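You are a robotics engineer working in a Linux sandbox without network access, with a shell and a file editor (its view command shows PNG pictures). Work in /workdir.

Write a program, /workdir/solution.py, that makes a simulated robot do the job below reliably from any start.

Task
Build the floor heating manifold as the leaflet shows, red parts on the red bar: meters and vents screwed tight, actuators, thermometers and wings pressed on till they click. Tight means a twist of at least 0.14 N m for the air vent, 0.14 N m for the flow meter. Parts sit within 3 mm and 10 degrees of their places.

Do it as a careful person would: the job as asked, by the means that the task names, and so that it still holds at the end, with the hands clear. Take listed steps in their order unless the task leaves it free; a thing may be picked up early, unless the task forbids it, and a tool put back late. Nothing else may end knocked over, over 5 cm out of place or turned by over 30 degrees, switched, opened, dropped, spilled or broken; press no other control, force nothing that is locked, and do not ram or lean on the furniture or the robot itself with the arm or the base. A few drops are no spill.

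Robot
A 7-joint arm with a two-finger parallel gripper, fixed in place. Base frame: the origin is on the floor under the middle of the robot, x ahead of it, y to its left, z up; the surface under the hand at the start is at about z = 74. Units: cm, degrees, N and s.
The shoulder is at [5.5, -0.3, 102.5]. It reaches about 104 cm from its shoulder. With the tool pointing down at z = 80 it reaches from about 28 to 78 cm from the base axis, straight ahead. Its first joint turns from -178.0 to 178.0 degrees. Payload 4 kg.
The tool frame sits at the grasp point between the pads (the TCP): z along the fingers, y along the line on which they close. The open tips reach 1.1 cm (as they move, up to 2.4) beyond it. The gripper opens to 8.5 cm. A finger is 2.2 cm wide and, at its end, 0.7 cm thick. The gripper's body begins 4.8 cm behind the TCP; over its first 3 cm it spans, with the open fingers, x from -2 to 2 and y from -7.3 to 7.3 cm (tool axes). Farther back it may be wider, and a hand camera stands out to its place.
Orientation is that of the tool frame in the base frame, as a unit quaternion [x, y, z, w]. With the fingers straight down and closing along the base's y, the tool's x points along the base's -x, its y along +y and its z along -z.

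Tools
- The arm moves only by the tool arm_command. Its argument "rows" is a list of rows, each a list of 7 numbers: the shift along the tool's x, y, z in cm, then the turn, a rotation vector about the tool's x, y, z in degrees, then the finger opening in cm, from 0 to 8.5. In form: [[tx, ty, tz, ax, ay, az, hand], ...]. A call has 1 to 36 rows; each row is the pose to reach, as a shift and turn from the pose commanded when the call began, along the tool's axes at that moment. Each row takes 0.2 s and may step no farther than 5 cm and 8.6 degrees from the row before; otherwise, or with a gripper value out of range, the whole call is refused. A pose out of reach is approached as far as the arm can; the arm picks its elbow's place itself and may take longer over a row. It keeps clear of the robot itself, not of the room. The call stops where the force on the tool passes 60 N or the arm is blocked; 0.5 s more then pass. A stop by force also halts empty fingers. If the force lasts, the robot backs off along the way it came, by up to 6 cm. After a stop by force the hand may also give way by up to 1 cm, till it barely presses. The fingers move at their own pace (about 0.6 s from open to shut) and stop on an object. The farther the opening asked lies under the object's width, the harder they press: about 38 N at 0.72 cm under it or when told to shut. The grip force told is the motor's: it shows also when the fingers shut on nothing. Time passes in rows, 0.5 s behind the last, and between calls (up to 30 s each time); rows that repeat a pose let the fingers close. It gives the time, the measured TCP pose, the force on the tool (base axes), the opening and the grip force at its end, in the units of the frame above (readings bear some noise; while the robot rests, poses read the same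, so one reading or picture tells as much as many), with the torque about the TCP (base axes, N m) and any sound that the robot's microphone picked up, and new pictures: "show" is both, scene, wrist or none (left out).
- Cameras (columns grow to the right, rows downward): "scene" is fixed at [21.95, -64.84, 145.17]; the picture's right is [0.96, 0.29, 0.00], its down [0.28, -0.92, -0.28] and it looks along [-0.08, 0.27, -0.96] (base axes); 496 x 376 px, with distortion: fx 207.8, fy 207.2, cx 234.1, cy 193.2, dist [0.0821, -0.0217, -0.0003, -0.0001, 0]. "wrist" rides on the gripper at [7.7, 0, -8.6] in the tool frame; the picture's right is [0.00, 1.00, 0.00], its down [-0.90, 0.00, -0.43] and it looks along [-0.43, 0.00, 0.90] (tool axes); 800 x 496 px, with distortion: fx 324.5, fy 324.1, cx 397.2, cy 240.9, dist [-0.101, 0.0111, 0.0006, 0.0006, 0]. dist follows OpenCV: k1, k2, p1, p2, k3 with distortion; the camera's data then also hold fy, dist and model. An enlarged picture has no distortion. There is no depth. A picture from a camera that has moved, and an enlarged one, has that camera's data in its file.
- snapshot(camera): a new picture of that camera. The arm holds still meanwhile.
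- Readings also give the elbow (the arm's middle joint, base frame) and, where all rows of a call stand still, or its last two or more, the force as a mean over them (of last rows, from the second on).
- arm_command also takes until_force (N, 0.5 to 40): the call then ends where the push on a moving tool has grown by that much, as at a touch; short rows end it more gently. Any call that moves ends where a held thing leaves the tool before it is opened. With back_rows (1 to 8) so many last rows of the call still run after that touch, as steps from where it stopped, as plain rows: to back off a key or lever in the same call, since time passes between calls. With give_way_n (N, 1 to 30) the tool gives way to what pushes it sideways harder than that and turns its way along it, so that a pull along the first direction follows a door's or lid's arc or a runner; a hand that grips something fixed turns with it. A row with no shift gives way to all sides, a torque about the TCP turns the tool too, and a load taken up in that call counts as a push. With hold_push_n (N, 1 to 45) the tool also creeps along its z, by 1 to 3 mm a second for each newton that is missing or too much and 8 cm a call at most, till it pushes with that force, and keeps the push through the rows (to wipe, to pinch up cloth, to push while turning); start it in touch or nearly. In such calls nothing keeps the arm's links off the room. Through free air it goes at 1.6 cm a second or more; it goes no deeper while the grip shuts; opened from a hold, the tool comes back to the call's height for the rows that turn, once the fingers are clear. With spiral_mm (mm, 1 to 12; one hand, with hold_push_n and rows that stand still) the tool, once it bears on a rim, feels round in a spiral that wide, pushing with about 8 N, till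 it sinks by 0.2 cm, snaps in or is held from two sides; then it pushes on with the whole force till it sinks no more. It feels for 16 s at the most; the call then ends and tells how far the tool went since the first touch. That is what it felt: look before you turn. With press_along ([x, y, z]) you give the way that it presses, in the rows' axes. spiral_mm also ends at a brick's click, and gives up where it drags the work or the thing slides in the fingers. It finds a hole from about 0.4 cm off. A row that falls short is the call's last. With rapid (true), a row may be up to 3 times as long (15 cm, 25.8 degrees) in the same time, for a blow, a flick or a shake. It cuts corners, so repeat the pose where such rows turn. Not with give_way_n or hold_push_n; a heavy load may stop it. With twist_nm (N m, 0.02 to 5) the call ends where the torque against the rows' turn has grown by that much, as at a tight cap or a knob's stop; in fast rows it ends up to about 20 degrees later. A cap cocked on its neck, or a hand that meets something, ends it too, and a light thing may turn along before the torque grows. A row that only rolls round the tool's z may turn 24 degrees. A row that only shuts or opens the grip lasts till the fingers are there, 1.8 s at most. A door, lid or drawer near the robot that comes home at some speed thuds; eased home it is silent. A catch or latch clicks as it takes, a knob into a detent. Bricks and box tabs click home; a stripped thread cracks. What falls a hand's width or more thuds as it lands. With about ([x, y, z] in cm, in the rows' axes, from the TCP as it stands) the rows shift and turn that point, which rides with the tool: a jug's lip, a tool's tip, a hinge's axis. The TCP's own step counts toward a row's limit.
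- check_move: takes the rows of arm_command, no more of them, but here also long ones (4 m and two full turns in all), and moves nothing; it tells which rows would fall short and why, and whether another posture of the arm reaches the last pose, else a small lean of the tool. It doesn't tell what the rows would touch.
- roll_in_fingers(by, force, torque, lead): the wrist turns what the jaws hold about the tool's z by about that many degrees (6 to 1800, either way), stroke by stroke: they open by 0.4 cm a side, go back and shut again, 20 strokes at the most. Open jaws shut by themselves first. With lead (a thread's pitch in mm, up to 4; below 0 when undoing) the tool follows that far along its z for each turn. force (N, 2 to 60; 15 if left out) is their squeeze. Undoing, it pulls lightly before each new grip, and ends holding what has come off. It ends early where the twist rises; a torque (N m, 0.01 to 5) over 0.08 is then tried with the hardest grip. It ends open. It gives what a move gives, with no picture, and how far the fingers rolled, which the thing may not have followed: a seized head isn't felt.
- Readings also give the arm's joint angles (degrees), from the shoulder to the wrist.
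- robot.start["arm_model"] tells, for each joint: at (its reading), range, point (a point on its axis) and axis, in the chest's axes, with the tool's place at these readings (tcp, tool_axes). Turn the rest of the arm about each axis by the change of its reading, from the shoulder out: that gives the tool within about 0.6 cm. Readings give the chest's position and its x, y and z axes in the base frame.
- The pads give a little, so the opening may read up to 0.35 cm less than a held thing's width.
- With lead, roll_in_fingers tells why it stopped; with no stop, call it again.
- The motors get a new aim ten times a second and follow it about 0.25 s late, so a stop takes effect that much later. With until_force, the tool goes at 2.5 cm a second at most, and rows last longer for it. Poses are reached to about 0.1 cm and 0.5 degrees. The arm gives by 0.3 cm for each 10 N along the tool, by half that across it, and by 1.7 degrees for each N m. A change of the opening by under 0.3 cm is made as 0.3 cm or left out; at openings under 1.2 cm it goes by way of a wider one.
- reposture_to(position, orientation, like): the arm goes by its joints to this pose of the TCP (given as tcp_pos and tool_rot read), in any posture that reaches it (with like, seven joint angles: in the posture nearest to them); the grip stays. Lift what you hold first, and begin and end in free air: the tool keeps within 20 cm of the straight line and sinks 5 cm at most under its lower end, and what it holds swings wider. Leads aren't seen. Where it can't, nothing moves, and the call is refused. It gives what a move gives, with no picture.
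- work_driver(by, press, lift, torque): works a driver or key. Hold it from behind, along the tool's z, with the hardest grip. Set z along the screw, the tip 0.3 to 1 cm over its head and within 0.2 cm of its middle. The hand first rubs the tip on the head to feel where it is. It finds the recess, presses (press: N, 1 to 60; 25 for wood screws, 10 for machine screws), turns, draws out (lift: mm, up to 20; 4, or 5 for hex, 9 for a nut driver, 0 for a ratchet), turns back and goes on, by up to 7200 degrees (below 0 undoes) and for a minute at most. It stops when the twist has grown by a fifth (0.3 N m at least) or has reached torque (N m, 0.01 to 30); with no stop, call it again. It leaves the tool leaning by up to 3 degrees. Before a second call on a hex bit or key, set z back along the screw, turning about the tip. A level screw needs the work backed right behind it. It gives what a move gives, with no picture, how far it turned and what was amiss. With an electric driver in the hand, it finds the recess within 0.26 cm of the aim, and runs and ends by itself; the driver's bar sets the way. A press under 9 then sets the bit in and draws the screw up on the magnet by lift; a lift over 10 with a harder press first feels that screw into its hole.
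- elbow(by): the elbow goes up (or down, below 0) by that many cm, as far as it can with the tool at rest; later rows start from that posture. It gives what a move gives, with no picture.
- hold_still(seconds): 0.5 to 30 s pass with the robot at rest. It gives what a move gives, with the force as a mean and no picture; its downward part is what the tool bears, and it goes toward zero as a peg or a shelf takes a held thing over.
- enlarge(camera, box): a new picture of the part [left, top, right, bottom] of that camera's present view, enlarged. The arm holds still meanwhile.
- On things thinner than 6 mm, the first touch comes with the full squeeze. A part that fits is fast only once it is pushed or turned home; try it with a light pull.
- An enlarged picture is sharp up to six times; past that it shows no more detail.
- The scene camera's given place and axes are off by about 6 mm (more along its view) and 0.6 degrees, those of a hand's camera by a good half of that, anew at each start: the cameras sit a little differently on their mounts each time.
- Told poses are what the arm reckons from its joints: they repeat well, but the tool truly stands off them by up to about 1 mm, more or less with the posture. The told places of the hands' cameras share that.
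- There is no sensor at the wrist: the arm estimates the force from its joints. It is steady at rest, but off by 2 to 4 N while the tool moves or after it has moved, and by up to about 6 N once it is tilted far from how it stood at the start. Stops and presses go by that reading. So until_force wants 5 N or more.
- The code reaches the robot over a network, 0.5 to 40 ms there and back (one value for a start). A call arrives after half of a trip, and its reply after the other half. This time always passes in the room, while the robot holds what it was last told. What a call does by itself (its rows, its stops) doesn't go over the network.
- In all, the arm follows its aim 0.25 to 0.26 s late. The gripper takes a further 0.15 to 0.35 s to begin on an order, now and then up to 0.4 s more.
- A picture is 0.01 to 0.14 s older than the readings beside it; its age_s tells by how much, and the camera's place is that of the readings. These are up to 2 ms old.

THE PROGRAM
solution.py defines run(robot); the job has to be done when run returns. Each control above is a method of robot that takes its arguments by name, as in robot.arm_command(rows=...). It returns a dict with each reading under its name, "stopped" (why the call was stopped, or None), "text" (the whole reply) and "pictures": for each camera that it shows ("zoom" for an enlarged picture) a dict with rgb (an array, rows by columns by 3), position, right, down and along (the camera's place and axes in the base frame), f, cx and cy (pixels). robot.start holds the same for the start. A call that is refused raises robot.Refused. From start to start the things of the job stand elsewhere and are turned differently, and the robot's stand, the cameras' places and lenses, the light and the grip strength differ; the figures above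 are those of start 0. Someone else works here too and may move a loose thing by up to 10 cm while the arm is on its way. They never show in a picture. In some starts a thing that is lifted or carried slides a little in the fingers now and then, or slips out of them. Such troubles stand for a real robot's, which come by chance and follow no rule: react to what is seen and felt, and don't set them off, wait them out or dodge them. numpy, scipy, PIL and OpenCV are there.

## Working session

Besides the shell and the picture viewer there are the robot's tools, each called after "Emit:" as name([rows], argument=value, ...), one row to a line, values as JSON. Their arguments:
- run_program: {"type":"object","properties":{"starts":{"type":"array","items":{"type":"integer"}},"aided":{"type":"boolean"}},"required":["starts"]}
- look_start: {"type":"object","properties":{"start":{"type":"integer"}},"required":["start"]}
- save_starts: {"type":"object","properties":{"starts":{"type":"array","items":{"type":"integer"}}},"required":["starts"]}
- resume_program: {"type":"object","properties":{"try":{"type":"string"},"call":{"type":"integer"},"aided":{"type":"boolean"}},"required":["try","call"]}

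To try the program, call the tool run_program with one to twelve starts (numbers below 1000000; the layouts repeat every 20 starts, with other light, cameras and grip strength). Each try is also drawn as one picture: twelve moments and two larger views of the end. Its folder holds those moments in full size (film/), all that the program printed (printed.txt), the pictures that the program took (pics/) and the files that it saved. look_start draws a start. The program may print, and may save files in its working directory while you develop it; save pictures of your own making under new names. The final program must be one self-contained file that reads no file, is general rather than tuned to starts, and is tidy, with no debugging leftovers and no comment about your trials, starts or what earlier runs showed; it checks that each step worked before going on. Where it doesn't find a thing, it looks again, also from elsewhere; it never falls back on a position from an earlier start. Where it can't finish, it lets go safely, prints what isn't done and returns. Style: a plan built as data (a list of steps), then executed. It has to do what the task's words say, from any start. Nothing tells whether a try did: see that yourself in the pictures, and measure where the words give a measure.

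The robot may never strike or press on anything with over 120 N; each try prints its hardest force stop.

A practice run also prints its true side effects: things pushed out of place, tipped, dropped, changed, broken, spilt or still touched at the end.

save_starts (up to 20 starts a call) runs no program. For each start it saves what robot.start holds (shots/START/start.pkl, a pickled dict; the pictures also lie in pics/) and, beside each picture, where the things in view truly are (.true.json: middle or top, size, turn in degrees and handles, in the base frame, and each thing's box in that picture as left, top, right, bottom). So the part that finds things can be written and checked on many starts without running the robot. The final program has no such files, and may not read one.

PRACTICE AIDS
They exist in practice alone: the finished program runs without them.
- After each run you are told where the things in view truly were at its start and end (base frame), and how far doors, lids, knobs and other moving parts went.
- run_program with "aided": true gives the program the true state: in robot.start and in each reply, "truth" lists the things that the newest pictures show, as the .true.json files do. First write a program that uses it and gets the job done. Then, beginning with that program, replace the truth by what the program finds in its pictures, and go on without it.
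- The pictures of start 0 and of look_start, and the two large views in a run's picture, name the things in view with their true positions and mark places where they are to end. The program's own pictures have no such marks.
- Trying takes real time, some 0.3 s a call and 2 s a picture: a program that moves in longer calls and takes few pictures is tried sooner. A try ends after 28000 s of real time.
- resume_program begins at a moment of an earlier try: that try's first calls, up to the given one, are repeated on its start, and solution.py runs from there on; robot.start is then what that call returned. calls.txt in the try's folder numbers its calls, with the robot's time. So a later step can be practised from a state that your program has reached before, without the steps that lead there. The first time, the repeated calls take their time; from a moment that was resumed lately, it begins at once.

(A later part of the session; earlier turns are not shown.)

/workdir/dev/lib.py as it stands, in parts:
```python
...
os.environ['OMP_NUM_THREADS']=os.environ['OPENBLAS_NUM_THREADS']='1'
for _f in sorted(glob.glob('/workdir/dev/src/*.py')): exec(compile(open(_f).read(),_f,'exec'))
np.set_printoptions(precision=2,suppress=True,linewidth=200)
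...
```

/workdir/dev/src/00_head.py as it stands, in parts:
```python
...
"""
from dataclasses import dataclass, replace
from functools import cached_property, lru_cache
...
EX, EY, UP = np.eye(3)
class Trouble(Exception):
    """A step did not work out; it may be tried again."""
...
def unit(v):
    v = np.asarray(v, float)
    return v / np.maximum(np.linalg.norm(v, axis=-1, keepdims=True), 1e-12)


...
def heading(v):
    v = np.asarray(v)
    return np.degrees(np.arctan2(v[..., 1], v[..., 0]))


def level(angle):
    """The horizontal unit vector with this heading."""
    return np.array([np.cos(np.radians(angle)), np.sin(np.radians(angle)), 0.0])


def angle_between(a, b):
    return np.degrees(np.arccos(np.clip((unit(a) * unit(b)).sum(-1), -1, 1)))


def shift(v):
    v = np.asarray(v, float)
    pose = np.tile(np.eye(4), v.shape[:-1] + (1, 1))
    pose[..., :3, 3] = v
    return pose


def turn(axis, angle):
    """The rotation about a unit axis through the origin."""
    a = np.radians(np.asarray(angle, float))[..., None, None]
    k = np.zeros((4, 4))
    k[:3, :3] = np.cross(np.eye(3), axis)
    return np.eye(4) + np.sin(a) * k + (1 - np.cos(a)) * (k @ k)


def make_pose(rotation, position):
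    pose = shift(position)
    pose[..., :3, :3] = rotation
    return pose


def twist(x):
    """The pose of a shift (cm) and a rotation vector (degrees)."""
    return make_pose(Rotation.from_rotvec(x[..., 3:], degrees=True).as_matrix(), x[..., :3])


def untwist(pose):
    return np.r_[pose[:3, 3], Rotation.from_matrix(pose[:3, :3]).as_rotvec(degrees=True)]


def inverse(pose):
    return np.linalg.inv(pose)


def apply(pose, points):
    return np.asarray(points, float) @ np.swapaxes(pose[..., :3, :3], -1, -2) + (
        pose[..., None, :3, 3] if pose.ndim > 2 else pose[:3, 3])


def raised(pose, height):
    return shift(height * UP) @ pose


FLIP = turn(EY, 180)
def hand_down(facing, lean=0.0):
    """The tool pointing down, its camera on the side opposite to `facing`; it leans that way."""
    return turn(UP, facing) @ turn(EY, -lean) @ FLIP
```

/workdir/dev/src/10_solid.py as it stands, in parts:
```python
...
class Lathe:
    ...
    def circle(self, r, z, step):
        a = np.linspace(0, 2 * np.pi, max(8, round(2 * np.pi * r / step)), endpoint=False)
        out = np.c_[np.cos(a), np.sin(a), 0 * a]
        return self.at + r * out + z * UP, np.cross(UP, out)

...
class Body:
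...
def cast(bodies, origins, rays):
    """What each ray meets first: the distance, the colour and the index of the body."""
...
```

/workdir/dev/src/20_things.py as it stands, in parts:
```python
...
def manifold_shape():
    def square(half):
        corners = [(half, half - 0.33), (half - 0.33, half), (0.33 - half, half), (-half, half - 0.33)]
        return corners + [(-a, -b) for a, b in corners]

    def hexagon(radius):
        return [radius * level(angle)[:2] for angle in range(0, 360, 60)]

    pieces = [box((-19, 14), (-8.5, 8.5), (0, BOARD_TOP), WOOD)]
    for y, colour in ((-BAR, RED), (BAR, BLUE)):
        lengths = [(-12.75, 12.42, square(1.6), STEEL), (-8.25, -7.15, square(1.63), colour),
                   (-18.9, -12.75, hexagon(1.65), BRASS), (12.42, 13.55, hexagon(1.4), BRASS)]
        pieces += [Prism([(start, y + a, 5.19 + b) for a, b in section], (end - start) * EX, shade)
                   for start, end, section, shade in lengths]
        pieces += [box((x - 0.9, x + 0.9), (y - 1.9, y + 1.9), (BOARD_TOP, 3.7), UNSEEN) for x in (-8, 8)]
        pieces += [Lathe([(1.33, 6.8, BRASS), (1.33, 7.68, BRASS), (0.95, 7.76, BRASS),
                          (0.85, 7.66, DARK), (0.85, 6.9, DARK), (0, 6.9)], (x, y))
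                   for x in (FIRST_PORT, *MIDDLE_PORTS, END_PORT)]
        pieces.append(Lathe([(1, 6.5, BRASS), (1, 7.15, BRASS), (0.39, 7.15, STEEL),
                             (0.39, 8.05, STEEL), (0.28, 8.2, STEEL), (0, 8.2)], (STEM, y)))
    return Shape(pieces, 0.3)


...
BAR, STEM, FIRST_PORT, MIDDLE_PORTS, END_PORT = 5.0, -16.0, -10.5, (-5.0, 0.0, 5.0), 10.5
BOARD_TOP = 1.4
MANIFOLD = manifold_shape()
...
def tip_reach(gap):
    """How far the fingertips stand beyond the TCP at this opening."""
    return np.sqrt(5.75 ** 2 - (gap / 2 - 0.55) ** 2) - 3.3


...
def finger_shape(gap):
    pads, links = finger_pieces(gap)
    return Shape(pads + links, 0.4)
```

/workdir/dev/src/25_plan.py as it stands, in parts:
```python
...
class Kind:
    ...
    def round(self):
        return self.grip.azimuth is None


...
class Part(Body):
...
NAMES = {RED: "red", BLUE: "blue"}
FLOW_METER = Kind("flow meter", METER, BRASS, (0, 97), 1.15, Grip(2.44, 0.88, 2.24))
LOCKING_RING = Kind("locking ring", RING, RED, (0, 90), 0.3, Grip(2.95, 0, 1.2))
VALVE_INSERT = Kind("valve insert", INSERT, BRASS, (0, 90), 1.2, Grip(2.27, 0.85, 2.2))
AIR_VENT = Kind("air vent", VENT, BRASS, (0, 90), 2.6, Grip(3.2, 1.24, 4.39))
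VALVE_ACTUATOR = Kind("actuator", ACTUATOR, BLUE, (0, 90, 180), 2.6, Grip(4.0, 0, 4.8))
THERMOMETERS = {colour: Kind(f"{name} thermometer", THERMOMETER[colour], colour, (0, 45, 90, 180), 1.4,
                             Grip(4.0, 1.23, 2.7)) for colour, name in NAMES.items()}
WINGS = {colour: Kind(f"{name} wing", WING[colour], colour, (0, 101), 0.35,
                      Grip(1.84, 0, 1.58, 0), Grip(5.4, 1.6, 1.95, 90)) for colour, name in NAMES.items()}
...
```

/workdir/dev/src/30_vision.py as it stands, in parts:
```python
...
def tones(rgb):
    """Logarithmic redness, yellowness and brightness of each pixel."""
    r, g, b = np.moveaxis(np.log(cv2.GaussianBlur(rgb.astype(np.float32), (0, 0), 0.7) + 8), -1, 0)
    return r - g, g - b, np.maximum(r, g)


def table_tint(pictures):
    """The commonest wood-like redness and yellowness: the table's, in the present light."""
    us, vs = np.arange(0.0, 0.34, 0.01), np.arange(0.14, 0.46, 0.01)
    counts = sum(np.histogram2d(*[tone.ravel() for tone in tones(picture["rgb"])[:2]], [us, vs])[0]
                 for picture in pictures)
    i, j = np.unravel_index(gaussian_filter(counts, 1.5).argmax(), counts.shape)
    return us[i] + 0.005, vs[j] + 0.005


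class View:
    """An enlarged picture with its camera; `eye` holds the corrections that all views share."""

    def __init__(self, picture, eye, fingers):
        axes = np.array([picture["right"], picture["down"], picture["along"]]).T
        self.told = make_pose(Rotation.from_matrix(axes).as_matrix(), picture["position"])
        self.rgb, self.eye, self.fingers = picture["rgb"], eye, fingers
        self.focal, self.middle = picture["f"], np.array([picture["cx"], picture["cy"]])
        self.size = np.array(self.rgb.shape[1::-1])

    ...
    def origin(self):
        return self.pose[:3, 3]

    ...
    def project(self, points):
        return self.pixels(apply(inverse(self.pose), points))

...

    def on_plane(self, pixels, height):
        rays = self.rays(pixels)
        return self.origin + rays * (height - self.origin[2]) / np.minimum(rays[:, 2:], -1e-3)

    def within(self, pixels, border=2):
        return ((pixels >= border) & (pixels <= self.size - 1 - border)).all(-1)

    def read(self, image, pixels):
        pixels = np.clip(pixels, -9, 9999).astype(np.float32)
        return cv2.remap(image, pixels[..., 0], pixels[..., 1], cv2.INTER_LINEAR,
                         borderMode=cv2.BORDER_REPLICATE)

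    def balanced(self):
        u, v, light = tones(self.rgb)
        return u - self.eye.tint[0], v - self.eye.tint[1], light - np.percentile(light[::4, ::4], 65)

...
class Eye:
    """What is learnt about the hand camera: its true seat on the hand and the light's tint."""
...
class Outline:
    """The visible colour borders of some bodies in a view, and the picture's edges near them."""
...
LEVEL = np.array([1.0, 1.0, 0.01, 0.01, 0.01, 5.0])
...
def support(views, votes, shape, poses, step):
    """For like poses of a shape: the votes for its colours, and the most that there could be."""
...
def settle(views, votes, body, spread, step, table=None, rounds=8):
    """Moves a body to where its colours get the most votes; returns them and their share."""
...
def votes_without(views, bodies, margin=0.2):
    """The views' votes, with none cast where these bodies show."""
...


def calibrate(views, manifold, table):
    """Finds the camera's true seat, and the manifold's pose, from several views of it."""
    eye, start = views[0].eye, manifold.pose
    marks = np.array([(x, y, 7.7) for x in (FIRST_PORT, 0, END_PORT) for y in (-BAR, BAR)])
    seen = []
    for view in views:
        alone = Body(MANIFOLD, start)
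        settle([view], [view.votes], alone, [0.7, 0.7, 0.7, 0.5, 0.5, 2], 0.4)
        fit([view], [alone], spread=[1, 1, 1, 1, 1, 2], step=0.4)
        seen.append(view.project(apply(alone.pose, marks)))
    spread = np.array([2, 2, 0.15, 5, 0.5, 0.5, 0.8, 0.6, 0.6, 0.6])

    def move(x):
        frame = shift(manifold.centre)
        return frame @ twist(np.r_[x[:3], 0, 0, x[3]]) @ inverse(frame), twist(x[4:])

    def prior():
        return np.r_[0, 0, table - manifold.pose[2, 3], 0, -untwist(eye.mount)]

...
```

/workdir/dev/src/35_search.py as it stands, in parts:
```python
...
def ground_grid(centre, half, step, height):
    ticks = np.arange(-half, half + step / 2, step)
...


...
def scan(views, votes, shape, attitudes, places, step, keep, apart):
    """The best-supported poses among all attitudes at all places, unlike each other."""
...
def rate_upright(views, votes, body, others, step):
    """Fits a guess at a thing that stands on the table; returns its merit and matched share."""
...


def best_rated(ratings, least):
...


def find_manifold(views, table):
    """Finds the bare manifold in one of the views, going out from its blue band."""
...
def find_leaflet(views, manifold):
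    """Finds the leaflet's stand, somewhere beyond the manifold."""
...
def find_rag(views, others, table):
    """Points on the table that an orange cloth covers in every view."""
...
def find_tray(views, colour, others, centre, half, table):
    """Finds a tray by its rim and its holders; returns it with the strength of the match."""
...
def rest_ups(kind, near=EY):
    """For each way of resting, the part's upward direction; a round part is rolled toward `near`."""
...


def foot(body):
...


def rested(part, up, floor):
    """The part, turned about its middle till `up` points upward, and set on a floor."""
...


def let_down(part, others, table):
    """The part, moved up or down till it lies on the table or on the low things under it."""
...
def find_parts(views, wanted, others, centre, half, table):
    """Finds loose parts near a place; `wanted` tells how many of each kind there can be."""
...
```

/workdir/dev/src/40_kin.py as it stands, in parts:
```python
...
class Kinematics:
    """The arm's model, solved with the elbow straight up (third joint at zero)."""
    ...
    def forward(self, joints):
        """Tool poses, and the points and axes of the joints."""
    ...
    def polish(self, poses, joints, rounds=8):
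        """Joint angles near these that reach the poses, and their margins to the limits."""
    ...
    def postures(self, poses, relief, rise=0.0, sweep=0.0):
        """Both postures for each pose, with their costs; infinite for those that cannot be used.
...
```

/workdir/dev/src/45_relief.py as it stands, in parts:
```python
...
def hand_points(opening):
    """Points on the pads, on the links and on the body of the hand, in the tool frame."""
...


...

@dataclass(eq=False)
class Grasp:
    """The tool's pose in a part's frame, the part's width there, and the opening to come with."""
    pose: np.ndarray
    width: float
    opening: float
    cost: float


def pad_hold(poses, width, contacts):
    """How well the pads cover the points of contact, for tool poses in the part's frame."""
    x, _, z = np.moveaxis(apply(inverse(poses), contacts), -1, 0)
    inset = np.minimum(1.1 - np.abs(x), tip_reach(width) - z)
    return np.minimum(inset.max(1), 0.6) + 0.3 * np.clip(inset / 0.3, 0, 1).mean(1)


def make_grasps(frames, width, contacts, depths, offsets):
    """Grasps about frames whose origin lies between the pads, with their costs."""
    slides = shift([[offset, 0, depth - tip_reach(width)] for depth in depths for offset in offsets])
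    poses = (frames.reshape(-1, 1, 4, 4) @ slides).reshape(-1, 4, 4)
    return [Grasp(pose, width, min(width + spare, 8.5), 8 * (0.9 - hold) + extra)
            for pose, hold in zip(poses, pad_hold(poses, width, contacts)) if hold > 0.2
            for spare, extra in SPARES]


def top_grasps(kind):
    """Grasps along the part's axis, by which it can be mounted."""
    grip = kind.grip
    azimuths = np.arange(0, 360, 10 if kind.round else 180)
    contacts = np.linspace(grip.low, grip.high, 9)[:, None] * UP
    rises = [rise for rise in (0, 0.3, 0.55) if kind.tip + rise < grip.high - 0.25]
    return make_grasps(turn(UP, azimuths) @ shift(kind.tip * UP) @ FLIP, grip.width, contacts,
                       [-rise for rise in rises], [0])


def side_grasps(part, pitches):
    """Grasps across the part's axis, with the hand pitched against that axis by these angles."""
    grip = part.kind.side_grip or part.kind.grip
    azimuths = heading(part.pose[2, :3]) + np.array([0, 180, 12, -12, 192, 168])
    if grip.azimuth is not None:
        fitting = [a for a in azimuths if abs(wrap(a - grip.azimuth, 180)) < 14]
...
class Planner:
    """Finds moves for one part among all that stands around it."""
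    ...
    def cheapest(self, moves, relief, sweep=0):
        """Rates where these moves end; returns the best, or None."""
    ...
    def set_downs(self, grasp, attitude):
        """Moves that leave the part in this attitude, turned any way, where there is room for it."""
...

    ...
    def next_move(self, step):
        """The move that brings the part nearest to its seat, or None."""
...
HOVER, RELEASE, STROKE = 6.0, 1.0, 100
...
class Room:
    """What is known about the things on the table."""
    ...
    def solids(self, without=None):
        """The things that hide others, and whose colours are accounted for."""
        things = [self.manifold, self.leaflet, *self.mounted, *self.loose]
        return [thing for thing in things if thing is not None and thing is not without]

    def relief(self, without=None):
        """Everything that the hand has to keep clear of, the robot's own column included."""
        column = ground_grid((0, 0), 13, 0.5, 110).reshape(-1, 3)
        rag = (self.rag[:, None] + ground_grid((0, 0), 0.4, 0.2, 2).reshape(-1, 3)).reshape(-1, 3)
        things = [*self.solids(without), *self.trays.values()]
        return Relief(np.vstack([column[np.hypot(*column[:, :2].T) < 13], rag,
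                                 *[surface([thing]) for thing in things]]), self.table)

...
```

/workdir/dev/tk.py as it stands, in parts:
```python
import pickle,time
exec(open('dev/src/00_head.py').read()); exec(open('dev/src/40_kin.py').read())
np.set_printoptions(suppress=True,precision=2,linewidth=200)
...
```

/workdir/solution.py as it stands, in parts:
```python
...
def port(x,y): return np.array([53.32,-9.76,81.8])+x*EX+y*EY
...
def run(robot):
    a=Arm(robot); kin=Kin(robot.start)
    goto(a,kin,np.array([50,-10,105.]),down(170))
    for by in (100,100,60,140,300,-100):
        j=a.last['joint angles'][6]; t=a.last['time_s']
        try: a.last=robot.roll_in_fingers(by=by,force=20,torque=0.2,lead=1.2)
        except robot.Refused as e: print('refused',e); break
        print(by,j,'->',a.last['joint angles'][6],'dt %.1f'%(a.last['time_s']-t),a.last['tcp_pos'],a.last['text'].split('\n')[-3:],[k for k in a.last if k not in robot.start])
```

```bash
cd /workdir; cat > dev/src/50_arm.py <<'E'
# ---------------------------------------------------------------------------------------------
# The arm
# ---------------------------------------------------------------------------------------------

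def between(start, end, pace):
    """Poses along a straight move, no farther apart than the pace (cm) and 8 degrees."""
    motion = untwist(inverse(start) @ end)
    count = int(max(np.linalg.norm(motion[:3]) / pace, np.linalg.norm(motion[3:]) / 8)) + 1
    return list(start @ twist(np.arange(1, count + 1)[:, None] / count * motion))


class Arm:
    """The robot's moves and its hand camera. `load` is the held part, posed in the tool frame."""
    DETOURS = ((0, 0), (3, 0), (7, 0), (3, 10), (13, 0), (7, 20), (20, 0), (13, 32))

    def __init__(self, robot, room):
        self.robot, self.room, self.reply = robot, room, robot.start
        self.kinematics, self.camera = Kinematics(robot.start), robot.start["pictures"]["wrist"]
        self.lens, self.eye = inverse(self.tool) @ camera_pose(self.camera), Eye(np.eye(4))
        self.opening, self.load, self.clicked = self.gap, None, False

    @property
    def tool(self):
        return make_pose(Rotation.from_quat(self.reply["tool_rot"]).as_matrix(), self.reply["tcp_pos"])

    @property
    def gap(self):
        return float(np.clip(round(self.reply["finger_gap"], 1), 0, 8.5))

    def call(self, control, **arguments):
        """Runs a control; returns why it was stopped, or None."""
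        try:
            self.reply = getattr(self.robot, control)(**arguments)
        except self.robot.Refused as refusal:
            raise Trouble(f"{control} was refused: {refusal}") from refusal
        self.clicked |= any(sound in str(self.reply.get("heard")) for sound in ("snap", "click"))
        return self.reply["stopped"]

    def follow(self, poses, **options):
        for start in range(0, len(poses), 36):
            here = inverse(self.tool)
            rows = [[*untwist(here @ pose).tolist(), self.opening] for pose in poses[start:start + 36]]
            if stopped := self.call("arm_command", rows=rows, **options):
                return stopped
        return None

    def move(self, goal, pace=4.0):
        """A straight move through free air."""
        for _ in range(3):
            miss = untwist(inverse(self.tool) @ goal)
            if np.linalg.norm(miss[:3]) < 0.07 and np.linalg.norm(miss[3:]) < 0.5:
                return
            if stopped := self.follow(between(self.tool, goal, pace)):
                raise Trouble(f"a move was stopped: {stopped}")

    def rise(self, height):
        self.follow(between(self.tool, raised(self.tool, height), 2.5))

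    def lower(self, goal, careful, force=6.0):
        """Comes down till it touches, slowly in the last stretch; returns the height left."""
        near = raised(goal, min(careful, self.tool[2, 3] - goal[2, 3]))
        poses = between(self.tool, near, 4.0) + between(near, goal, max(0.12, careful / 20))
        self.follow(poses, until_force=force)
        return self.tool[2, 3] - goal[2, 3]

    def push(self, force, **options):
        self.follow([self.tool] * 10, hold_push_n=force, **options)

    def ease_off(self):
        """Takes back a push, without leaving the thing that is pushed."""
        if (force := self.reply["ft_force"][2]) > 4:
            self.rise(0.035 * force)

    def set_fingers(self, opening):
        self.opening = float(np.clip(opening, 0, 8.5))
        self.follow([self.tool])

    def outer_points(self):
        points = hand_points(self.gap)
        return np.vstack(points + ([apply(self.load.pose, self.load.shape.hull)] if self.load else []))

    def headroom(self, poses, relief, margin):
        """How far hand and load are above what is known, and above anything lying about."""
        points = self.outer_points()
        lowest = (poses[:, 2, :3] @ points.T).min(1) + poses[:, 2, 3]
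        return np.minimum(relief.headroom(poses, points, margin), lowest - self.room.table - 4.5)

    def travel(self, poses, costs=0.0, sweep=0.0):
        """Goes by the joints, above everything, to the handiest of these poses."""
        poses, relief = poses.reshape(-1, 4, 4), self.room.relief()
        joints, penalties = self.kinematics.postures(poses, relief, sweep=sweep)
        costs = penalties + np.reshape(costs, (-1, 1)) + np.abs(joints - self.reply["joint angles"]).max(2) / 70
        for index in np.argsort(costs, None)[:min(np.isfinite(costs).sum(), 4)]:
            pose, posture = poses[index // 2], joints[index // 2, index % 2]
            if any(self.swing(pose, posture, relief, *detour) for detour in self.DETOURS):
                return self.move(pose)
        raise Trouble("the arm finds no way")

    def swing(self, pose, posture, relief, lift, bow):
        """Rises and swings to above the pose if that way is free; `bow` raises its middle."""
        ends = np.array([self.tool, pose])
        heights = ends[:, 2, 3] + 2.2 - self.headroom(ends, relief, 2.5)
        ends[:, 2, 3] = np.maximum(heights + lift, ends[:, 2, 3])
        joints, margins = self.kinematics.polish(ends, [self.reply["joint angles"], posture], 12)
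        share = np.linspace(0, 1, 49)[:, None]
        path = joints[0] + share * (joints[1] - joints[0]) - bow * np.sin(np.pi * share) * np.eye(7)[1]
        tools = self.kinematics.forward(path)[0]
        if min(margins.min(), self.headroom(tools, relief, 2.0).min() - 1.2,
               self.kinematics.headroom(path, relief).min()) < 0:
            return False
        tools[-1] = ends[1]
        places = tools[:, :3, 3]
        bulge = np.linalg.norm(np.cross(places - places[0], unit(places[-1] - places[0])), axis=1).max()
        legs = 3 if bow or bulge > 24 else 2 if bulge > 10 else 1
        if ends[0, 2, 3] > self.tool[2, 3] + 0.3:
            self.rise(ends[0, 2, 3] - self.tool[2, 3])
        for index in range(48 // legs, 49, 48 // legs):
            try:
                stopped = self.call("reposture_to", position=places[index].tolist(), like=path[index].tolist(),
                                    orientation=Rotation.from_matrix(tools[index, :3, :3]).as_quat().tolist())
            except Trouble:
                return False
            if stopped:
                raise Trouble(f"a swing was stopped: {stopped}")
        return True

    def photo(self, box):
        picture = self.robot.enlarge(camera="wrist", box=[int(edge) for edge in box])["pictures"]["zoom"]
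        return View(picture, self.eye, Body(finger_shape(self.gap), self.tool))

    def close_up(self, point, radius):
        """A picture that shows this much around a point."""
        seen = apply(inverse(self.tool @ self.lens), point)
        flat, focal = seen[:2] / max(seen[2], 1), self.camera["f"]
        size = np.array(self.camera["rgb"].shape[1::-1])
        middle = [self.camera["cx"], self.camera["cy"]] + focal * flat / (1 - self.camera["dist"][0] * flat @ flat)
        half = size * np.clip(focal * radius / max(seen[2], 1) / size[1], 0.09, 0.5)
        middle = np.clip(middle, half, size - half)
        return self.photo([*(middle - half), *(middle + half)])

    def look(self, point, distance, elevation, azimuth):
        """A picture of a point from about this side of it, or None if the arm cannot get there."""
        tries = np.array(list(product((0, 20, -20, 40, -40), (0, 12), range(0, 360, 30))))
        aims = (shift(point) @ turn(UP, azimuth + tries[:, 0]) @ turn(EY, np.maximum(90 - elevation - tries[:, 1], 0))
                @ shift(distance * UP) @ FLIP @ turn(UP, tries[:, 2]) @ turn(EX, -16.5))
        poses = aims @ inverse(self.lens)
        free = self.headroom(poses, self.room.relief(), 2.5) > 2.2
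        try:
            self.travel(poses[free], (np.abs(tries[:, :2]) @ [0.05, 0.12])[free])
        except Trouble:
            return None
        return self.photo([165, 0, 635, 290])


E
cat > dev/src/60_fitter.py <<'E'
# ---------------------------------------------------------------------------------------------
# Finding things
# ---------------------------------------------------------------------------------------------

TABLE, NEEDLE = 74.0, 145.0


def read_dial(part, views):
    """Turns a thermometer's model about its axis, so that its needle lies on the one seen."""
    angles = np.arange(0, 360, 2)
    needle = np.linspace(0.4, 1.2, 9)[:, None] * EX + (part.kind.length + 0.03) * UP
    points, score = apply(part.pose @ turn(UP, angles), needle), np.zeros(len(angles))
    for view in views:
        if angle_between(view.origin - part.centre, part.pose[:3, 2]) < 65:
            u, v, _ = view.balanced()
            score += view.read(u - v if part.kind.colour == RED else -u - v, view.project(points)).mean(1)
    if score.any():
        part.pose = part.pose @ turn(UP, angles[gaussian_filter1d(score, 1.5, mode="wrap").argmax()] - NEEDLE)


class Scout:
    """Keeps the knowledge of the room up to date."""

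    def __init__(self, arm, room, steps):
        self.arm, self.room, self.steps = arm, room, steps

    def look_round(self, point, distance, elevation):
        views = [self.arm.look(point, distance, elevation, heading(point) + side) for side in (70, 180, 290)]
        return [view for view in views if view]

    def pan(self, height, reach):
        views, side = [], np.sign(self.arm.tool[1, 3]) or 1
        for azimuth in side * np.array([75, 37, 0, -37, -75]):
            place = self.arm.kinematics.shoulder * [1, 1, 0] + reach * level(azimuth) + height * UP
            with suppress(Trouble):
                self.arm.travel(shift(place) @ hand_down(azimuth + 180, -28))
                views.append(self.arm.photo([0, 0, *self.arm.camera["rgb"].shape[1::-1]]))
        self.arm.eye.tint = table_tint(views)
        return views

    def get_bearings(self):
        """Finds the big things, calibrates the camera on the manifold and lists the parts."""
        room, views = self.room, []
        for height, reach in ((113, 42), (118, 50), (113, 34)):
            views += self.pan(height, reach)
            room.manifold = find_manifold(views, room.table)
            room.leaflet = room.manifold and find_leaflet(views, room.manifold)
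            if room.leaflet:
                break
        else:
            raise Trouble("the manifold or its leaflet is not to be seen")
        self.calibrate(views)
        fit(views, [room.leaflet], [room.manifold], LEVEL, (2, 1), step=2)
        room.rag = find_rag(views, room.solids(), room.table)
        for colour in NAMES:
            room.trays[colour] = find_tray(views, colour, room.solids(), room.manifold.centre, 48, room.table)[0]
        for colour, tray in list(room.trays.items()):
            self.survey(tray.centre, 25, colour)

    def calibrate(self, wide_views):
        arm, room = self.arm, self.room
        top = room.manifold.centre + 4 * UP
        views = [view for view in wide_views if view.shows(room.manifold.centre, 40)]
        views += filter(None, [arm.look(top, distance, elevation, heading(top) + side) for distance, elevation, side
                               in ((31, 58, 90), (26, 86, 180), (33, 72, 180), (31, 58, 270))])
        if calibrate(views, room.manifold, room.table, 0.15) < 0.6:
            raise Trouble("the camera cannot be calibrated")
        room.table = self.feel_table()
        room.manifold.pose[2, 3] = room.table
        calibrate(views, room.manifold, room.table, 0.01)
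        room.leaflet.pose[2, 3] = room.manifold.pose[2, 3] = room.table

    def feel_table(self):
        """The table's height, from a touch on the rim of a port."""
        arm, manifold = self.arm, self.room.manifold
        rims = manifold.pose @ shift([0, -BAR, PORT_TOP + tip_reach(1.2)]) @ hand_down(np.arange(0, 360, 90))
        arm.set_fingers(1.2)
        arm.travel(raised(rims, 3))
        left = arm.lower(raised(arm.tool, -3.6), 1.2)
        arm.rise(4)
        arm.set_fingers(8.5)
        return manifold.pose[2, 3] + (left - 0.6 if 0.1 < left < 1.1 else 0)

    def survey(self, centre, half, tray=None):
        """Finds the loose parts round a place anew; a tray's colour limits it to that tray's set."""
        room, centre = self.room, np.r_[centre[:2], self.room.table + 1]
        views = self.look_round(centre, 22 + 0.85 * half, 60)
        if len(views) < 2:
            return
        for colour, known in room.trays.items():
            if np.linalg.norm(known.centre - centre) < 12:
                body, strength = find_tray(views, colour, [room.manifold, room.leaflet], known.centre, 12, room.table)
                room.trays[colour] = body if strength > 0.35 else known
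        room.loose = [part for part in room.loose if np.abs(part.centre - centre).max() > half - 2
                      or sum(view.shows(part.centre, 25) for view in views) < 2]
        wanted = Counter(step.kind for step in self.steps if step.part is None and tray in (None, step.tray))
        if tray is None:
            wanted -= Counter(part.kind for part in room.loose)
        found = find_parts(views, wanted, room.solids(), centre, half, room.table)
        for part in found:
            if part.kind in THERMOMETERS.values():
                read_dial(part, views)
        room.loose += found

    def search(self, step, last_seen):
        """Looks in ever more places till a part for this step is known."""
        room = self.room
        homes = [room.trays[step.tray].centre, room.manifold.centre, room.trays[RED + BLUE - step.tray].centre]
        places = [*last_seen, *homes, *(home + 19 * level(heading(home) + side)
                                        for home in homes for side in (0, 90, 180, 270))]
        for place in places:
            if any(part.kind is step.kind for part in room.loose):
                return
            self.survey(place, 20)
        raise Trouble("no such part is to be found")

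    def confirm(self, part):
        """Measures a part again from where the hand is; returns whether it is still there."""
        view, others = self.arm.close_up(part.centre, part.shape.radius + 2.5), self.room.solids(without=part)
        flat = min(angle_between(up, part.pose[2, :3]) for up in rest_ups(part.kind, part.pose[2, :3])) < 1
        spread = [0.4, 0.4, 0.01, 0.05, 0.05, 6] if flat else [0.4, 0.4, 0.1, 3, 3, 6]
        for wide in (False, True):
            guess, votes = replace(part), votes_without([view], others, 0.05)
            if wide:
                settle([view], votes, guess, [1.2, 1.2, 0, 0, 0, 15], 0.2)
            share = fit([view], [guess], others, spread, (0.4, 0.2, 0.1), step=0.15)
            got, most = support([view], votes, guess.shape, guess.pose, 0.15)
            if share > 0.55 and got[0] > 0.1 * most[0]:
                part.pose = guess.pose
                if part.kind in THERMOMETERS.values():
                    read_dial(part, [view])
                return True
        return False

    def measure_load(self):
        """Measures how the part sits in the fingers."""
        arm, load = self.arm, self.arm.load
        held = Part(load.shape, arm.tool @ load.pose, load.kind)
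        view, axes = arm.close_up(held.centre, held.shape.radius + 1), arm.tool[:3, :3]
        kept, slid = replace(held), replace(held)
        share = fit([view], [kept], (), [0.15, 0.03, 0.04, 0.1, 0.5, 0.5], (0.25, 0.1), axes, 0.1)
        if share < 0.8:
            settle([view], [view.votes], slid, [0.4, 0.4, 0.4, 6, 6, 6], 0.15)
            if fit([view], [slid], (), [0.4, 0.1, 0.4, 2, 10, 2], (0.4, 0.2, 0.1), axes, 0.1) > share + 0.12:
                kept = slid
        load.pose = inverse(arm.tool) @ kept.pose

    def measure_manifold(self, point, without=None):
        """Measures the manifold again near a point; returns the view, or None if it has gone."""
        arm, room = self.arm, self.room
        view = arm.close_up(point, 6.5)
        held = [Body(arm.load.shape, arm.tool @ arm.load.pose)] if arm.load else []
        guess = replace(room.manifold)
        share = fit([view], [guess], room.mounted + held, [0.5, 0.5, 0.005, 0.01, 0.01, 1], (0.5, 0.2, 0.1))
        if share < 0.5:
            return None
        room.move_manifold(guess.pose)
        return view

    def find_manifold_again(self):
        room = self.room
        views = self.look_round(room.manifold.centre, 42, 65)
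        votes = [view.votes for view in views]
        attitudes = [turn(UP, heading(room.manifold.pose[:3, 0]) + yaw) for yaw in range(-45, 46, 5)]
        places = ground_grid(room.manifold.pose[:3, 3], 13, 0.8, room.table).reshape(-1, 3)
        manifold = best_rated([rate_upright(views, votes, guess, [], 0.6)
                               for guess in scan(views, votes, MANIFOLD, attitudes, places, 0.8, 4, 2)], 0.35)
        if manifold is None:
            raise Trouble("the manifold is not to be seen")
        room.move_manifold(manifold.pose)

    def height_on_seat(self, step):
        """How far the step's part stands above its place, or None if it is not on its seat."""
        room, part = self.room, step.part
        view = self.measure_manifold(part.centre)
        if view is None:
            raise Trouble("the manifold has moved")
        view = self.arm.close_up(part.centre, part.shape.radius + 1.5)
        others, ratings = room.solids(without=part), []
        for height in (0, 0.35, 0.7, 1.1):
            guess = Body(part.shape, raised(part.pose, step.home + room.table - part.pose[2, 3] + height))
            share = fit([view], [guess], others, [0.03, 0.03, 0.3, 0.3, 0.3, 3], (0.25, 0.1), step=0.1)
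            ratings.append((share, share, guess))
        best = best_rated(ratings, 0.5)
        return best and best.pose[2, 3] - room.table - step.home


# ---------------------------------------------------------------------------------------------
# Doing the steps
# ---------------------------------------------------------------------------------------------

class Fitter:
    """Carries out the steps."""
    ATTEMPTS, TORQUE, LEAD = 10, 0.22, 1.2

    def __init__(self, robot, steps):
        self.room = Room(TABLE)
        self.arm = Arm(robot, self.room)
        self.scout = Scout(self.arm, self.room, steps)
        self.last_seen = []

    def carry_out(self, step):
        """Fetches and fixes one part, starting over where something goes wrong."""
        trouble = None
        for _ in range(self.ATTEMPTS):
            try:
                while step.part is None:
                    self.advance(step)
                self.make_fast(step)
                return
            except Trouble as error:
                trouble = error
                self.let_go()
        raise trouble

    def plan(self, step):
        """The best next move among all parts of the step's kind."""
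        self.scout.search(step, self.last_seen)
        self.last_seen = []
        parts = [part for part in self.room.loose if part.kind is step.kind]
        moves = []
        for part in sorted(parts, key=lambda part: part.tilt):
            if not any(move.cost < 20 for move in moves) or part.tilt < 8:
                moves += filter(None, [Planner(self.arm.kinematics, self.room, part).next_move(step)])
        if not moves:
            self.scout.survey(parts[0].centre, 12)
            raise Trouble("the part cannot be gripped where it lies")
        return min(moves, key=lambda move: move.cost)

    def advance(self, step):
        """Makes one move: the part is laid aside, turned upright or put on its seat."""
        move = self.plan(step)
        if self.pick(move):
            if move.goal[2, 3] > self.room.table + 5:
                self.put_on(step, move)
            else:
                self.set_down(move)

    def pick(self, move):
        """Grips the part and lifts it; returns False if it lies otherwise than was planned for."""
        arm, part, grasp = self.arm, move.part, move.grasp
        planned = part.pose
        arm.travel(raised(part.pose @ grasp.pose, HOVER))
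        arm.set_fingers(grasp.opening)
        if not self.scout.confirm(part):
            self.scout.survey(part.centre, 15)
            raise Trouble("the part is not where it was")
        change = untwist(inverse(planned) @ part.pose)
        if np.linalg.norm(change[:3]) > 0.6 or np.linalg.norm(change[3:]) > 8:
            return False
        goal = part.pose @ grasp.pose
        arm.move(raised(goal, HOVER))
        if arm.lower(goal, 0.6, 7) > 0.3:
            arm.rise(HOVER)
            self.scout.survey(part.centre, 12)
            raise Trouble("the fingers met something on the way to the part")
        arm.ease_off()
        arm.set_fingers(0)
        self.room.loose.remove(part)
        self.last_seen = [part.centre]
        held = inverse(arm.tool) @ part.pose
        held[1, 3] = inverse(grasp.pose)[1, 3]
        arm.load = Part(part.shape, held, part.kind)
        if abs(arm.gap - grasp.width) > 0.7:
            arm.set_fingers(grasp.opening)
            arm.load = None
            raise Trouble("the fingers missed the part")
        arm.rise(2)
        return True

    def carry(self, pose, sweep=0.0):
        """Brings the held part to a pose of the tool, and measures it there."""
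        arm, gap = self.arm, self.arm.gap
        arm.travel(pose, sweep=sweep)
        if arm.gap < min(0.5, gap / 2):
            raise Trouble("the part slipped out")
        self.scout.measure_load()

    def release(self, width):
        self.arm.ease_off()
        self.arm.set_fingers(width + RELEASE)
        load, self.arm.load = self.arm.load, None
        return Part(load.shape, self.arm.tool @ load.pose, load.kind)

    def set_down(self, move):
        arm, room = self.arm, self.room
        self.carry(raised(move.goal @ move.grasp.pose, 3))
        self.last_seen = [move.goal[:3, 3]]
        goal = move.goal @ inverse(arm.load.pose)
        if angle_between(move.goal[:3, 2], UP) > 1:
            goal = move.goal @ move.grasp.pose
        arm.move(raised(goal, 3))
        arm.lower(raised(goal, -0.4), 1.0)
        part = self.release(arm.gap)
        arm.rise(HOVER)
        up = min(rest_ups(part.kind, part.pose[2, :3]), key=lambda up: angle_between(up, part.pose[2, :3]))
        room.loose.append(let_down(rested(part, up, room.table), room.solids(), room.table))
        if part.tilt > 20 and not self.scout.confirm(room.loose[-1]):
            self.scout.survey(part.centre, 12)

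    def put_on(self, step, move):
        """Sets the held part on its seat, pushes it on and lets go of it."""
        arm, room, depth = self.arm, self.room, step.entry - step.home
        hold = inverse(step.seat(room.manifold)) @ move.goal
        sweep = STROKE / 2 if step.fixing == "screw" else 0
        for _ in range(3):
            self.carry(raised(step.seat(room.manifold) @ hold @ move.grasp.pose, depth + 3.5), sweep)
            self.last_seen = [step.seat(room.manifold)[:3, 3]]
            if self.scout.measure_manifold(self.last_seen[0] + depth * UP):
                break
            self.scout.find_manifold_again()
        goal = step.seat(room.manifold) @ hold @ inverse(arm.load.pose)
        arm.move(raised(goal, depth + 3))
        arm.clicked = False
        left = arm.lower(raised(goal, -0.1), depth + 0.6) - 0.1
        if left > depth - step.slack:
            arm.push(8, spiral_mm=3)
        if step.fixing in ("push", "click") and not arm.clicked:
            arm.push(33)
        step.part = self.release(arm.gap)
        step.part.pose = step.seat(room.manifold) @ hold
        step.hand, step.fast = hold @ move.grasp.pose, arm.clicked or step.fixing in ("lay", "push")
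        room.mounted.append(step.part)

    def make_fast(self, step):
        """Screws or presses the part home if it is not yet, and checks that it is."""
        for _ in range(3):
            if not step.fast:
                step.fast = self.screw(step) if step.fixing == "screw" else self.press(step)
            self.go_over(step, step.hand, step.kind.length + 2)
            height = self.scout.height_on_seat(step)
            if height is None:
                self.room.mounted.remove(step.part)
                step.part = None
                raise Trouble("the part is not on its seat")
            step.fast = step.fast and height < 0.25
            if step.fast:
                return
        raise Trouble("the part does not go home")

    def go_over(self, step, hand, height):
        """Brings the tool to a pose in the seat's frame, this much higher."""
        arm = self.arm
        goal = raised(step.seat(self.room.manifold) @ hand, height)
        miss = untwist(inverse(arm.tool) @ goal)
        if np.linalg.norm(miss[:2]) > 1 or np.linalg.norm(miss[3:]) > 12:
            arm.travel(goal)
        arm.move(goal)

    def screw(self, step):
        """Turns the part, stroke by stroke, till it is tight; returns whether it got so."""
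        arm = self.arm
        arm.set_fingers(step.kind.grip.width + RELEASE)
        for stroke in range(26):
            self.go_over(step, step.hand, max(0.5 - 0.1 * self.LEAD * stroke * STROKE / 360, 0))
            stopped = arm.call("roll_in_fingers", by=STROKE, force=20, torque=self.TORQUE, lead=self.LEAD)
            if stopped:
                return "twist" in stopped
        return False

    def press(self, step):
        """Presses on the part with the fingertips; returns whether that brought it home."""
        arm, kind = self.arm, step.kind
        self.go_over(step, step.hand, kind.length + 2)
        arm.set_fingers(step.tips[0])
        hand = step.hand.copy()
        hand[2, 3] = step.tips[1] + tip_reach(step.tips[0])
        top = step.seat(self.room.manifold) @ hand
        arm.lower(top, 1.2)
        arm.push(45)
        left = arm.tool[2, 3] - top[2, 3]
        arm.rise(5)
        arm.set_fingers(kind.grip.width + RELEASE)
        return arm.clicked or left < 0.1

    def let_go(self):
        """Puts down what the hand holds, and lifts the hand."""
        arm = self.arm
        if arm.load and arm.gap > 0.5:
            with suppress(Trouble):
                part = Part(arm.load.shape, arm.tool @ arm.load.pose, arm.load.kind)
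                grasp = Grasp(inverse(arm.load.pose), arm.gap, arm.gap + RELEASE, 0)
                planner = Planner(arm.kinematics, self.room, part)
                as_it_is = raised(shift(-part.centre) @ part.pose, part.centre[2] - foot(part))
                if move := planner.cheapest(planner.set_downs(grasp, as_it_is), planner.without):
                    self.set_down(move)
        with suppress(Trouble):
            if arm.load and arm.gap > 0.5:
                arm.lower(raised(arm.tool, self.room.table - arm.tool[2, 3]), 1.0)
                self.release(arm.gap)
            arm.load = None
            arm.rise(HOVER)


def run(robot):
    steps = leaflet_steps()
    fitter, done = Fitter(robot, steps), 0
    try:
        fitter.scout.get_bearings()
        for step in steps:
            fitter.carry_out(step)
            done += 1
    except Trouble as trouble:
        print(f"Stopped: {trouble}. Not done:", "; ".join(map(str, steps[done:])))
    fitter.let_go()
E
python - <<'E'
def sub(f,a,b,n=1):
    p='/workdir/dev/'+f; s=open(p).read(); assert a in s,(f,a); open(p,'w').write(s.replace(a,b) if n==0 else s.replace(a,b,n))
sub('src/00_head.py',"from dataclasses","from collections import Counter\nfrom contextlib import suppress\nfrom dataclasses")
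sub('src/00_head.py','''    return turn(UP, facing) @''','''    return turn(UP, facing) @''')
sub('src/30_vision.py','''def table_tint(pictures):''','''def table_tint(views):''')
sub('src/30_vision.py','''tones(picture["rgb"])[:2]], [us, vs])[0]
                 for picture in pictures)''','''tones(view.rgb)[:2]], [us, vs])[0]
                 for view in views)''')
sub('src/30_vision.py','''class View:''','''def camera_pose(picture):
    axes = np.array([picture["right"], picture["down"], picture["along"]]).T
    return make_pose(Rotation.from_matrix(axes).as_matrix(), picture["position"])


class View:''')
sub('src/30_vision.py','''        axes = np.array([picture["right"], picture["down"], picture["along"]]).T
        self.told = make_pose(Rotation.from_matrix(axes).as_matrix(), picture["position"])
        self.rgb, self.eye, self.fingers = picture["rgb"], eye, fingers
''','''        self.rgb, self.told, self.eye, self.fingers = picture["rgb"], camera_pose(picture), eye, fingers
''')
sub('src/30_vision.py','''    def on_plane(self, pixels, height):
        rays = self.rays(pixels)
        return self.origin + rays * (height - self.origin[2]) / np.minimum(rays[:, 2:], -1e-3)

''','')
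sub('src/30_vision.py','''    def read(self''','''    def shows(self, point, border):
        """Whether a point lies well inside the picture, and not behind the fingers."""
        hidden = cast([self.fingers], self.origin, unit(point - self.origin)[None])[2][0] == 0
        return self.within(self.project(point), border) and not hidden

    def read(self''')
sub('src/30_vision.py','def calibrate(views, manifold, table):','def calibrate(views, manifold, table, doubt):')
sub('src/30_vision.py','np.array([2, 2, 0.15, 5,','np.array([2, 2, doubt, 5,')
sub('src/20_things.py',"BOARD_TOP = 1.4","BOARD_TOP, PORT_TOP = 1.4, 7.76")
sub('src/20_things.py',"(0.95, 7.76, BRASS)","(0.95, PORT_TOP, BRASS)")
sub('src/45_relief.py','''        things = [self.manifold, self.leaflet, *self.mounted, *self.loose]
        return [thing for thing in things if thing is not None and thing is not without]
''','''        things = [self.manifold, self.leaflet, *self.trays.values(), *self.mounted, *self.loose]
        return [thing for thing in things if thing is not None and thing is not without]

    def move_manifold(self, pose):
        motion = pose @ inverse(self.manifold.pose)
        for body in (self.manifold, *self.mounted):
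            body.pose = motion @ body.pose
''')
sub('src/45_relief.py','''        things = [*self.solids(without), *self.trays.values()]
''','')
sub('src/45_relief.py',"for thing in things]]), self.table)","for thing in self.solids(without)]]), self.table)")
sub('src/45_relief.py','''"""The things that hide others, and whose colours are accounted for."""''','''"""The things whose shapes and poses are known."""''')
s=open('/workdir/dev/src/25_plan.py').read()
i=s.index('@dataclass(eq=False)\nclass Step')
s=s[:i]+'''@dataclass(eq=False)
class Step:
    """A part, the tray that it comes in, its place on the manifold and how it is fixed there.

    Heights of its underside: `entry` where it meets its seat, `home` where it ends. `slack` is
    how far it must slide in to count as entered. `tips` tells with what opening, and at what
    height on the part, the fingertips can press on it; `turns` the ways in which it may point.
    """
    kind: Kind
    tray: int
    place: tuple
    fixing: str
    entry: float
    home: float
    slack: float
    tips: tuple = None
    turns: tuple = None
    part: Part = field(default=None, init=False)
    hand: np.ndarray = field(default=None, init=False)
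    fast: bool = field(default=False, init=False)

    def seat(self, manifold):
        return manifold.pose @ shift([*self.place, self.home])

    def __str__(self):
        return f"{self.kind.name} at {self.place[0]:g} cm on the {'red' if self.place[1] < 0 else 'blue'} bar"


def leaflet_steps():
    bars = ((RED, -BAR), (BLUE, BAR))
    return [
        *(Step(FLOW_METER, RED, (x, -BAR), "screw", PORT_TOP, 6.95, 0.12) for x in MIDDLE_PORTS),
        *(Step(LOCKING_RING, RED, (x, -BAR), "lay", 13.05, 9.19, 1.0, (1.9, 1.2)) for x in MIDDLE_PORTS),
        *(Step(VALVE_INSERT, BLUE, (x, BAR), "push", PORT_TOP, 6.9, 0.12, (0.9, 2.22)) for x in MIDDLE_PORTS),
        *(Step(AIR_VENT, tray, (END_PORT, y), "screw", PORT_TOP, 6.92, 0.12) for tray, y in bars),
        *(Step(VALVE_ACTUATOR, BLUE, (x, BAR), "click", 9.8, 6.85, 2.3, (0, 5.6)) for x in MIDDLE_PORTS),
        *(Step(THERMOMETERS[tray], tray, (FIRST_PORT, y), "click", PORT_TOP, 6.92, 0.05, (0, 2.76), (0,))
          for tray, y in bars),
        *(Step(WINGS[tray], tray, (STEM, y), "click", 8.2, 7.2, 0.1, (0, 1.88), (0, 180)) for tray, y in bars),
    ]


'''
open('/workdir/dev/src/25_plan.py','w').write(s)
sub('src/00_head.py',"import dataclass, replace","import dataclass, field, replace")
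E
cat > dev/hooks.py <<'E'


# ======== dev hooks ========
import sys, time, pickle, traceback, os
np.set_printoptions(precision=2, suppress=True, linewidth=250)
DEV = dict(n=0, truth=[], t=0)
def LOG(*a):
    print('%4d %4.0f' % (DEV['n'], DEV['t']), *a, file=DEV['f'], flush=True)
class Spy:
    def __init__(s, r): s.r, s.start, s.Refused = r, r.start, r.Refused
    def __getattr__(s, name):
        def f(**k):
            try: out = getattr(s.r, name)(**k)
            except s.r.Refused as e:
                LOG('REFUSED', name, str(e)[:150], {a: np.round(b, 1) for a, b in k.items() if a != 'rows'}); raise
            DEV['n'] += 1; DEV['t'] = out.get('time_s', DEV['t'])
            if out.get('truth'): DEV['truth'] = out['truth']
            if name != 'enlarge':
                extra = [l[:70] for l in out['text'].split('\n') if not l.startswith(('joint', 'elbow', 'chest', 'tool_rot', 'time_s', 'tcp_pos', 'ft_', 'finger_gap', 'grasp_force', 'mean', 'truth'))]
                opts = {a: b for a, b in k.items() if a not in ('rows', 'position', 'orientation', 'like')}
                LOG('  .', name[:4], *opts.items(), out['tcp_pos'], 'F', out['ft_force'], 'Tz', out['ft_torque'][2], 'g', out['finger_gap'], 'j', np.round(out['joint angles']).astype(int)[[2, 4, 5, 6]], *extra)
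            return out
        return f
def versus(b, name):
    T = [t for t in DEV['truth'] if t['name'].split()[-1] == name.split()[-1]]
    c = b.centre if name != 'manifold' else apply(b.pose, [-2.5, 0, 4.1])
    t = min(T, key=lambda t: np.linalg.norm(t['centre'] - c), default=None)
    return '' if t is None else 'err %s tilt %.0f/%s yaw %.0f/%s' % (c - t['centre'], b.tilt, t['tilt'], heading(b.pose[:3, 0]), t['yaw'])
def wrapm(cls, name, before=None, after=None):
    f = getattr(cls, name)
    def g(self, *a, **k):
        if before: before(self, *a, **k)
        try: r = f(self, *a, **k)
        except Trouble as e:
            if not hasattr(e, 'seen'): LOG('TROUBLE in', name, ':', e); e.seen = 1
            raise
        if after: after(self, r, *a, **k)
        return r
    setattr(cls, name, g)
_fit = fit
def fit(views, bodies, others=(), *a, **k):
    p0 = bodies[0].pose; s = _fit(views, bodies, others, *a, **k); DEV['fits'] = (DEV.get('fits', []) + [round(s, 2)])[-6:]
    DEV['last'] = (views, bodies, others); return s
def shot(tag, bodies=None):
    views, B, others = DEV['last']; v = views[0]; im = v.rgb[..., ::-1].copy()
    for p in Outline(v, bodies or B, [], 0.2, 0.2).pixels: cv2.circle(im, tuple((p * 8).round().astype(int).tolist()), 10, (0, 255, 0), -1, cv2.LINE_AA, 3)
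    cv2.imwrite('d%04d_%s.jpg' % (DEV['n'], tag), im, [1, 80])
    pickle.dump(dict(jpg=cv2.imencode('.jpg', v.rgb, [1, 95])[1], told=v.told, eye=(v.eye.mount, v.eye.tint), f=v.focal, mid=v.middle, tool=v.fingers.pose, gap=DEV['arm'].gap, truth=DEV['truth'], before=DEV.get('before'), room=roomstate(DEV['arm'].room)), open('d%04d_%s.pkl' % (DEV['n'], tag), 'wb'))
def roomstate(r):
    return dict(table=r.table, manifold=r.manifold.pose, leaflet=r.leaflet.pose, trays={c: t.pose for c, t in r.trays.items()}, rag=r.rag.astype(np.float32), loose=[(p.kind.name, p.pose) for p in r.loose], mounted=[(p.kind.name, p.pose) for p in r.mounted])
def reset(s, *a, **k): DEV['fits'] = []
def pre(part): DEV['fits'] = []; DEV['before'] = (part.kind.name, part.pose)
sg = lambda T: int(angle_between(T[:3, 2], -UP) * np.sign(T[2, 0]))
wrapm(Scout, 'calibrate', after=lambda s, r, *a: LOG('CAL table %.2f' % s.room.table, untwist(s.arm.eye.mount), versus(s.room.manifold, 'manifold')))
wrapm(Scout, 'survey', after=lambda s, r, c, *a: LOG('SURVEY', c, a, len(s.room.loose), [(p.kind.name.split()[-1][:4], *p.centre[:2].round().astype(int).tolist(), round(p.tilt)) for p in s.room.loose if np.linalg.norm(p.centre - c) < 32]))
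wrapm(Scout, 'confirm', lambda s, p: pre(p), lambda s, r, p: (LOG('CONFIRM', r, DEV['fits'], 'moved', p.centre - apply(DEV['before'][1], p.shape.centre), versus(p, p.kind.name)), shot('confirm')))
def _load(s, r):
    L = s.arm.load; b = Body(L.shape, s.arm.tool @ L.pose)
    LOG('LOAD', DEV['fits'], 'moved', L.centre - apply(DEV['before'][1], L.shape.centre), untwist(L.pose @ inverse(DEV['before'][1]))[3:], versus(b, L.kind.name)); shot('load', [b])
wrapm(Scout, 'measure_load', lambda s: pre(s.arm.load), _load)
wrapm(Scout, 'measure_manifold', lambda s, *a: (reset(s), DEV.update(before=('manifold', s.room.manifold.pose))), lambda s, r, *a: (LOG('MANIFOLD', DEV['fits'], 'moved', untwist(inverse(DEV['before'][1]) @ s.room.manifold.pose)[[0, 1, 5]], versus(s.room.manifold, 'manifold')), shot('man')))
wrapm(Scout, 'height_on_seat', after=lambda s, r, st: (LOG('SEAT', r if r is None else round(r, 2), DEV['fits'][1:], versus(st.part, st.kind.name)), shot('seat', [st.part])))
wrapm(Fitter, 'plan', after=lambda s, m, st: LOG('PLAN', m.part.kind.name, m.part.centre, 'tilt %.0f' % m.part.tilt, '->', m.goal[:3, 3], 'tilt %.0f' % angle_between(m.goal[:3, 2], UP), 'cost %.1f w %.1f o %.1f' % (m.cost, m.grasp.width, m.grasp.opening), 'lean', sg(m.part.pose @ m.grasp.pose), sg(m.goal @ m.grasp.pose)))
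wrapm(Fitter, 'carry_out', lambda s, st: LOG('STEP', st), lambda s, r, st: LOG('DONE', st))
for _n in ('advance', 'make_fast'): wrapm(Fitter, _n)
wrapm(Arm, 'travel')
_init = Arm.__init__
def _arm(s, *a): _init(s, *a); DEV['arm'] = s
Arm.__init__ = _arm
_run = run
def run(robot):
    DEV['f'] = open('log.txt', 'w'); t0 = time.process_time()
    try: _run(Spy(robot))
    except Exception: LOG('CRASH', traceback.format_exc()); print('CRASH', traceback.format_exc()[-300:])
    import resource; LOG('END cpu %.0f rss %d' % (time.process_time() - t0, resource.getrusage(0).ru_maxrss / 1000))
E
cat > dev/build.sh <<'E'
#!/bin/bash
cd /workdir; cat dev/src/*.py > solution.py
if [ "$1" != final ]; then cat dev/hooks.py >> solution.py; [ -n "$1" ] && echo "$1" >> solution.py; fi
python -c "import solution" && wc -l solution.py; rm -rf __pycache__
E
chmod +x dev/build.sh
python - <<'E'
exec(open('/workdir/dev/lib.py').read())
D=load(0); room=Room(74)
class R: start=D['start']
a=Arm(R,room); print(a.lens)
P=np.array([50,0,75.]); T=shift(P)@turn(UP,70)@turn(EY,30)@shift(40*UP)@FLIP@turn(UP,30)@turn(EX,-16.5); s=apply(inverse(T),P); print(397+324*s[0]/s[2],241+324*s[1]/s[2],T[:3,3])
E
grep -h -i "heard" runs/00[5-9]*/printed.txt | cut -c1-260 | head -3
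```

```text
[[ 0.   -0.9  -0.43  7.72]
 [ 1.    0.    0.   -0.11]
 [-0.   -0.43  0.9  -8.62]
 [ 0.    0.    0.    1.  ]]
397.0 145.02682763228597 [ 56.84  18.79 109.64]
 push 80.92 68.9 [48.04, 0.51, 84.58] F [-4.5, -1.6, 23.8] T [-0.1, 0.08, 0.21] g 3.99 41.5 j7 -87.2 | heard: snap
 push 80.86 197.1 [58.3, -9.7, 86.12] F [-11.2, -0.1, 34.3] T 0.14 g 3.91 51.2 j3,7 1.7 -76.6 | heard: snap
 push 80.83 193.2 [58.31, -9.65, 86.09] F [-7.0, 0.8, 25.0] T 0.13 g 3.92 41.9 j3,7 2.4 -75.9 | heard: snap
```

```bash
cd /workdir; cat > dev/ed.py <<'E'
def sub(f,a,b,n=1):
    import glob
    p=glob.glob('/workdir/dev/src/%s*'%f)[0] if f[0].isdigit() else '/workdir/dev/'+f
    s=open(p).read(); assert a in s,(f,a); open(p,'w').write(s.replace(a,b) if n==0 else s.replace(a,b,n))
def cut(f,a,b,new):
    import glob
    p=glob.glob('/workdir/dev/src/%s*'%f)[0]; s=open(p).read(); i=s.index(a); j=s.index(b,i) if b else len(s); open(p,'w').write(s[:i]+new+s[j:])
E
python - <<'E'
exec(open('/workdir/dev/ed.py').read())
sub('50','''        self.clicked |= any(sound in str(self.reply.get("heard")) for sound in ("snap", "click"))''','''        self.clicked |= any(line.startswith("heard") and ("snap" in line or "click" in line)
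                            for line in self.reply["text"].splitlines())''')
sub('hooks.py',"            DEV['n'] += 1;","            if DEV['t'] > DEV.get('limit', 3500): raise TimeoutError('dev limit')\n            DEV['n'] += 1;")
E
dev/build.sh "DEV['limit']=420"
```

```text
2162 solution.py
```

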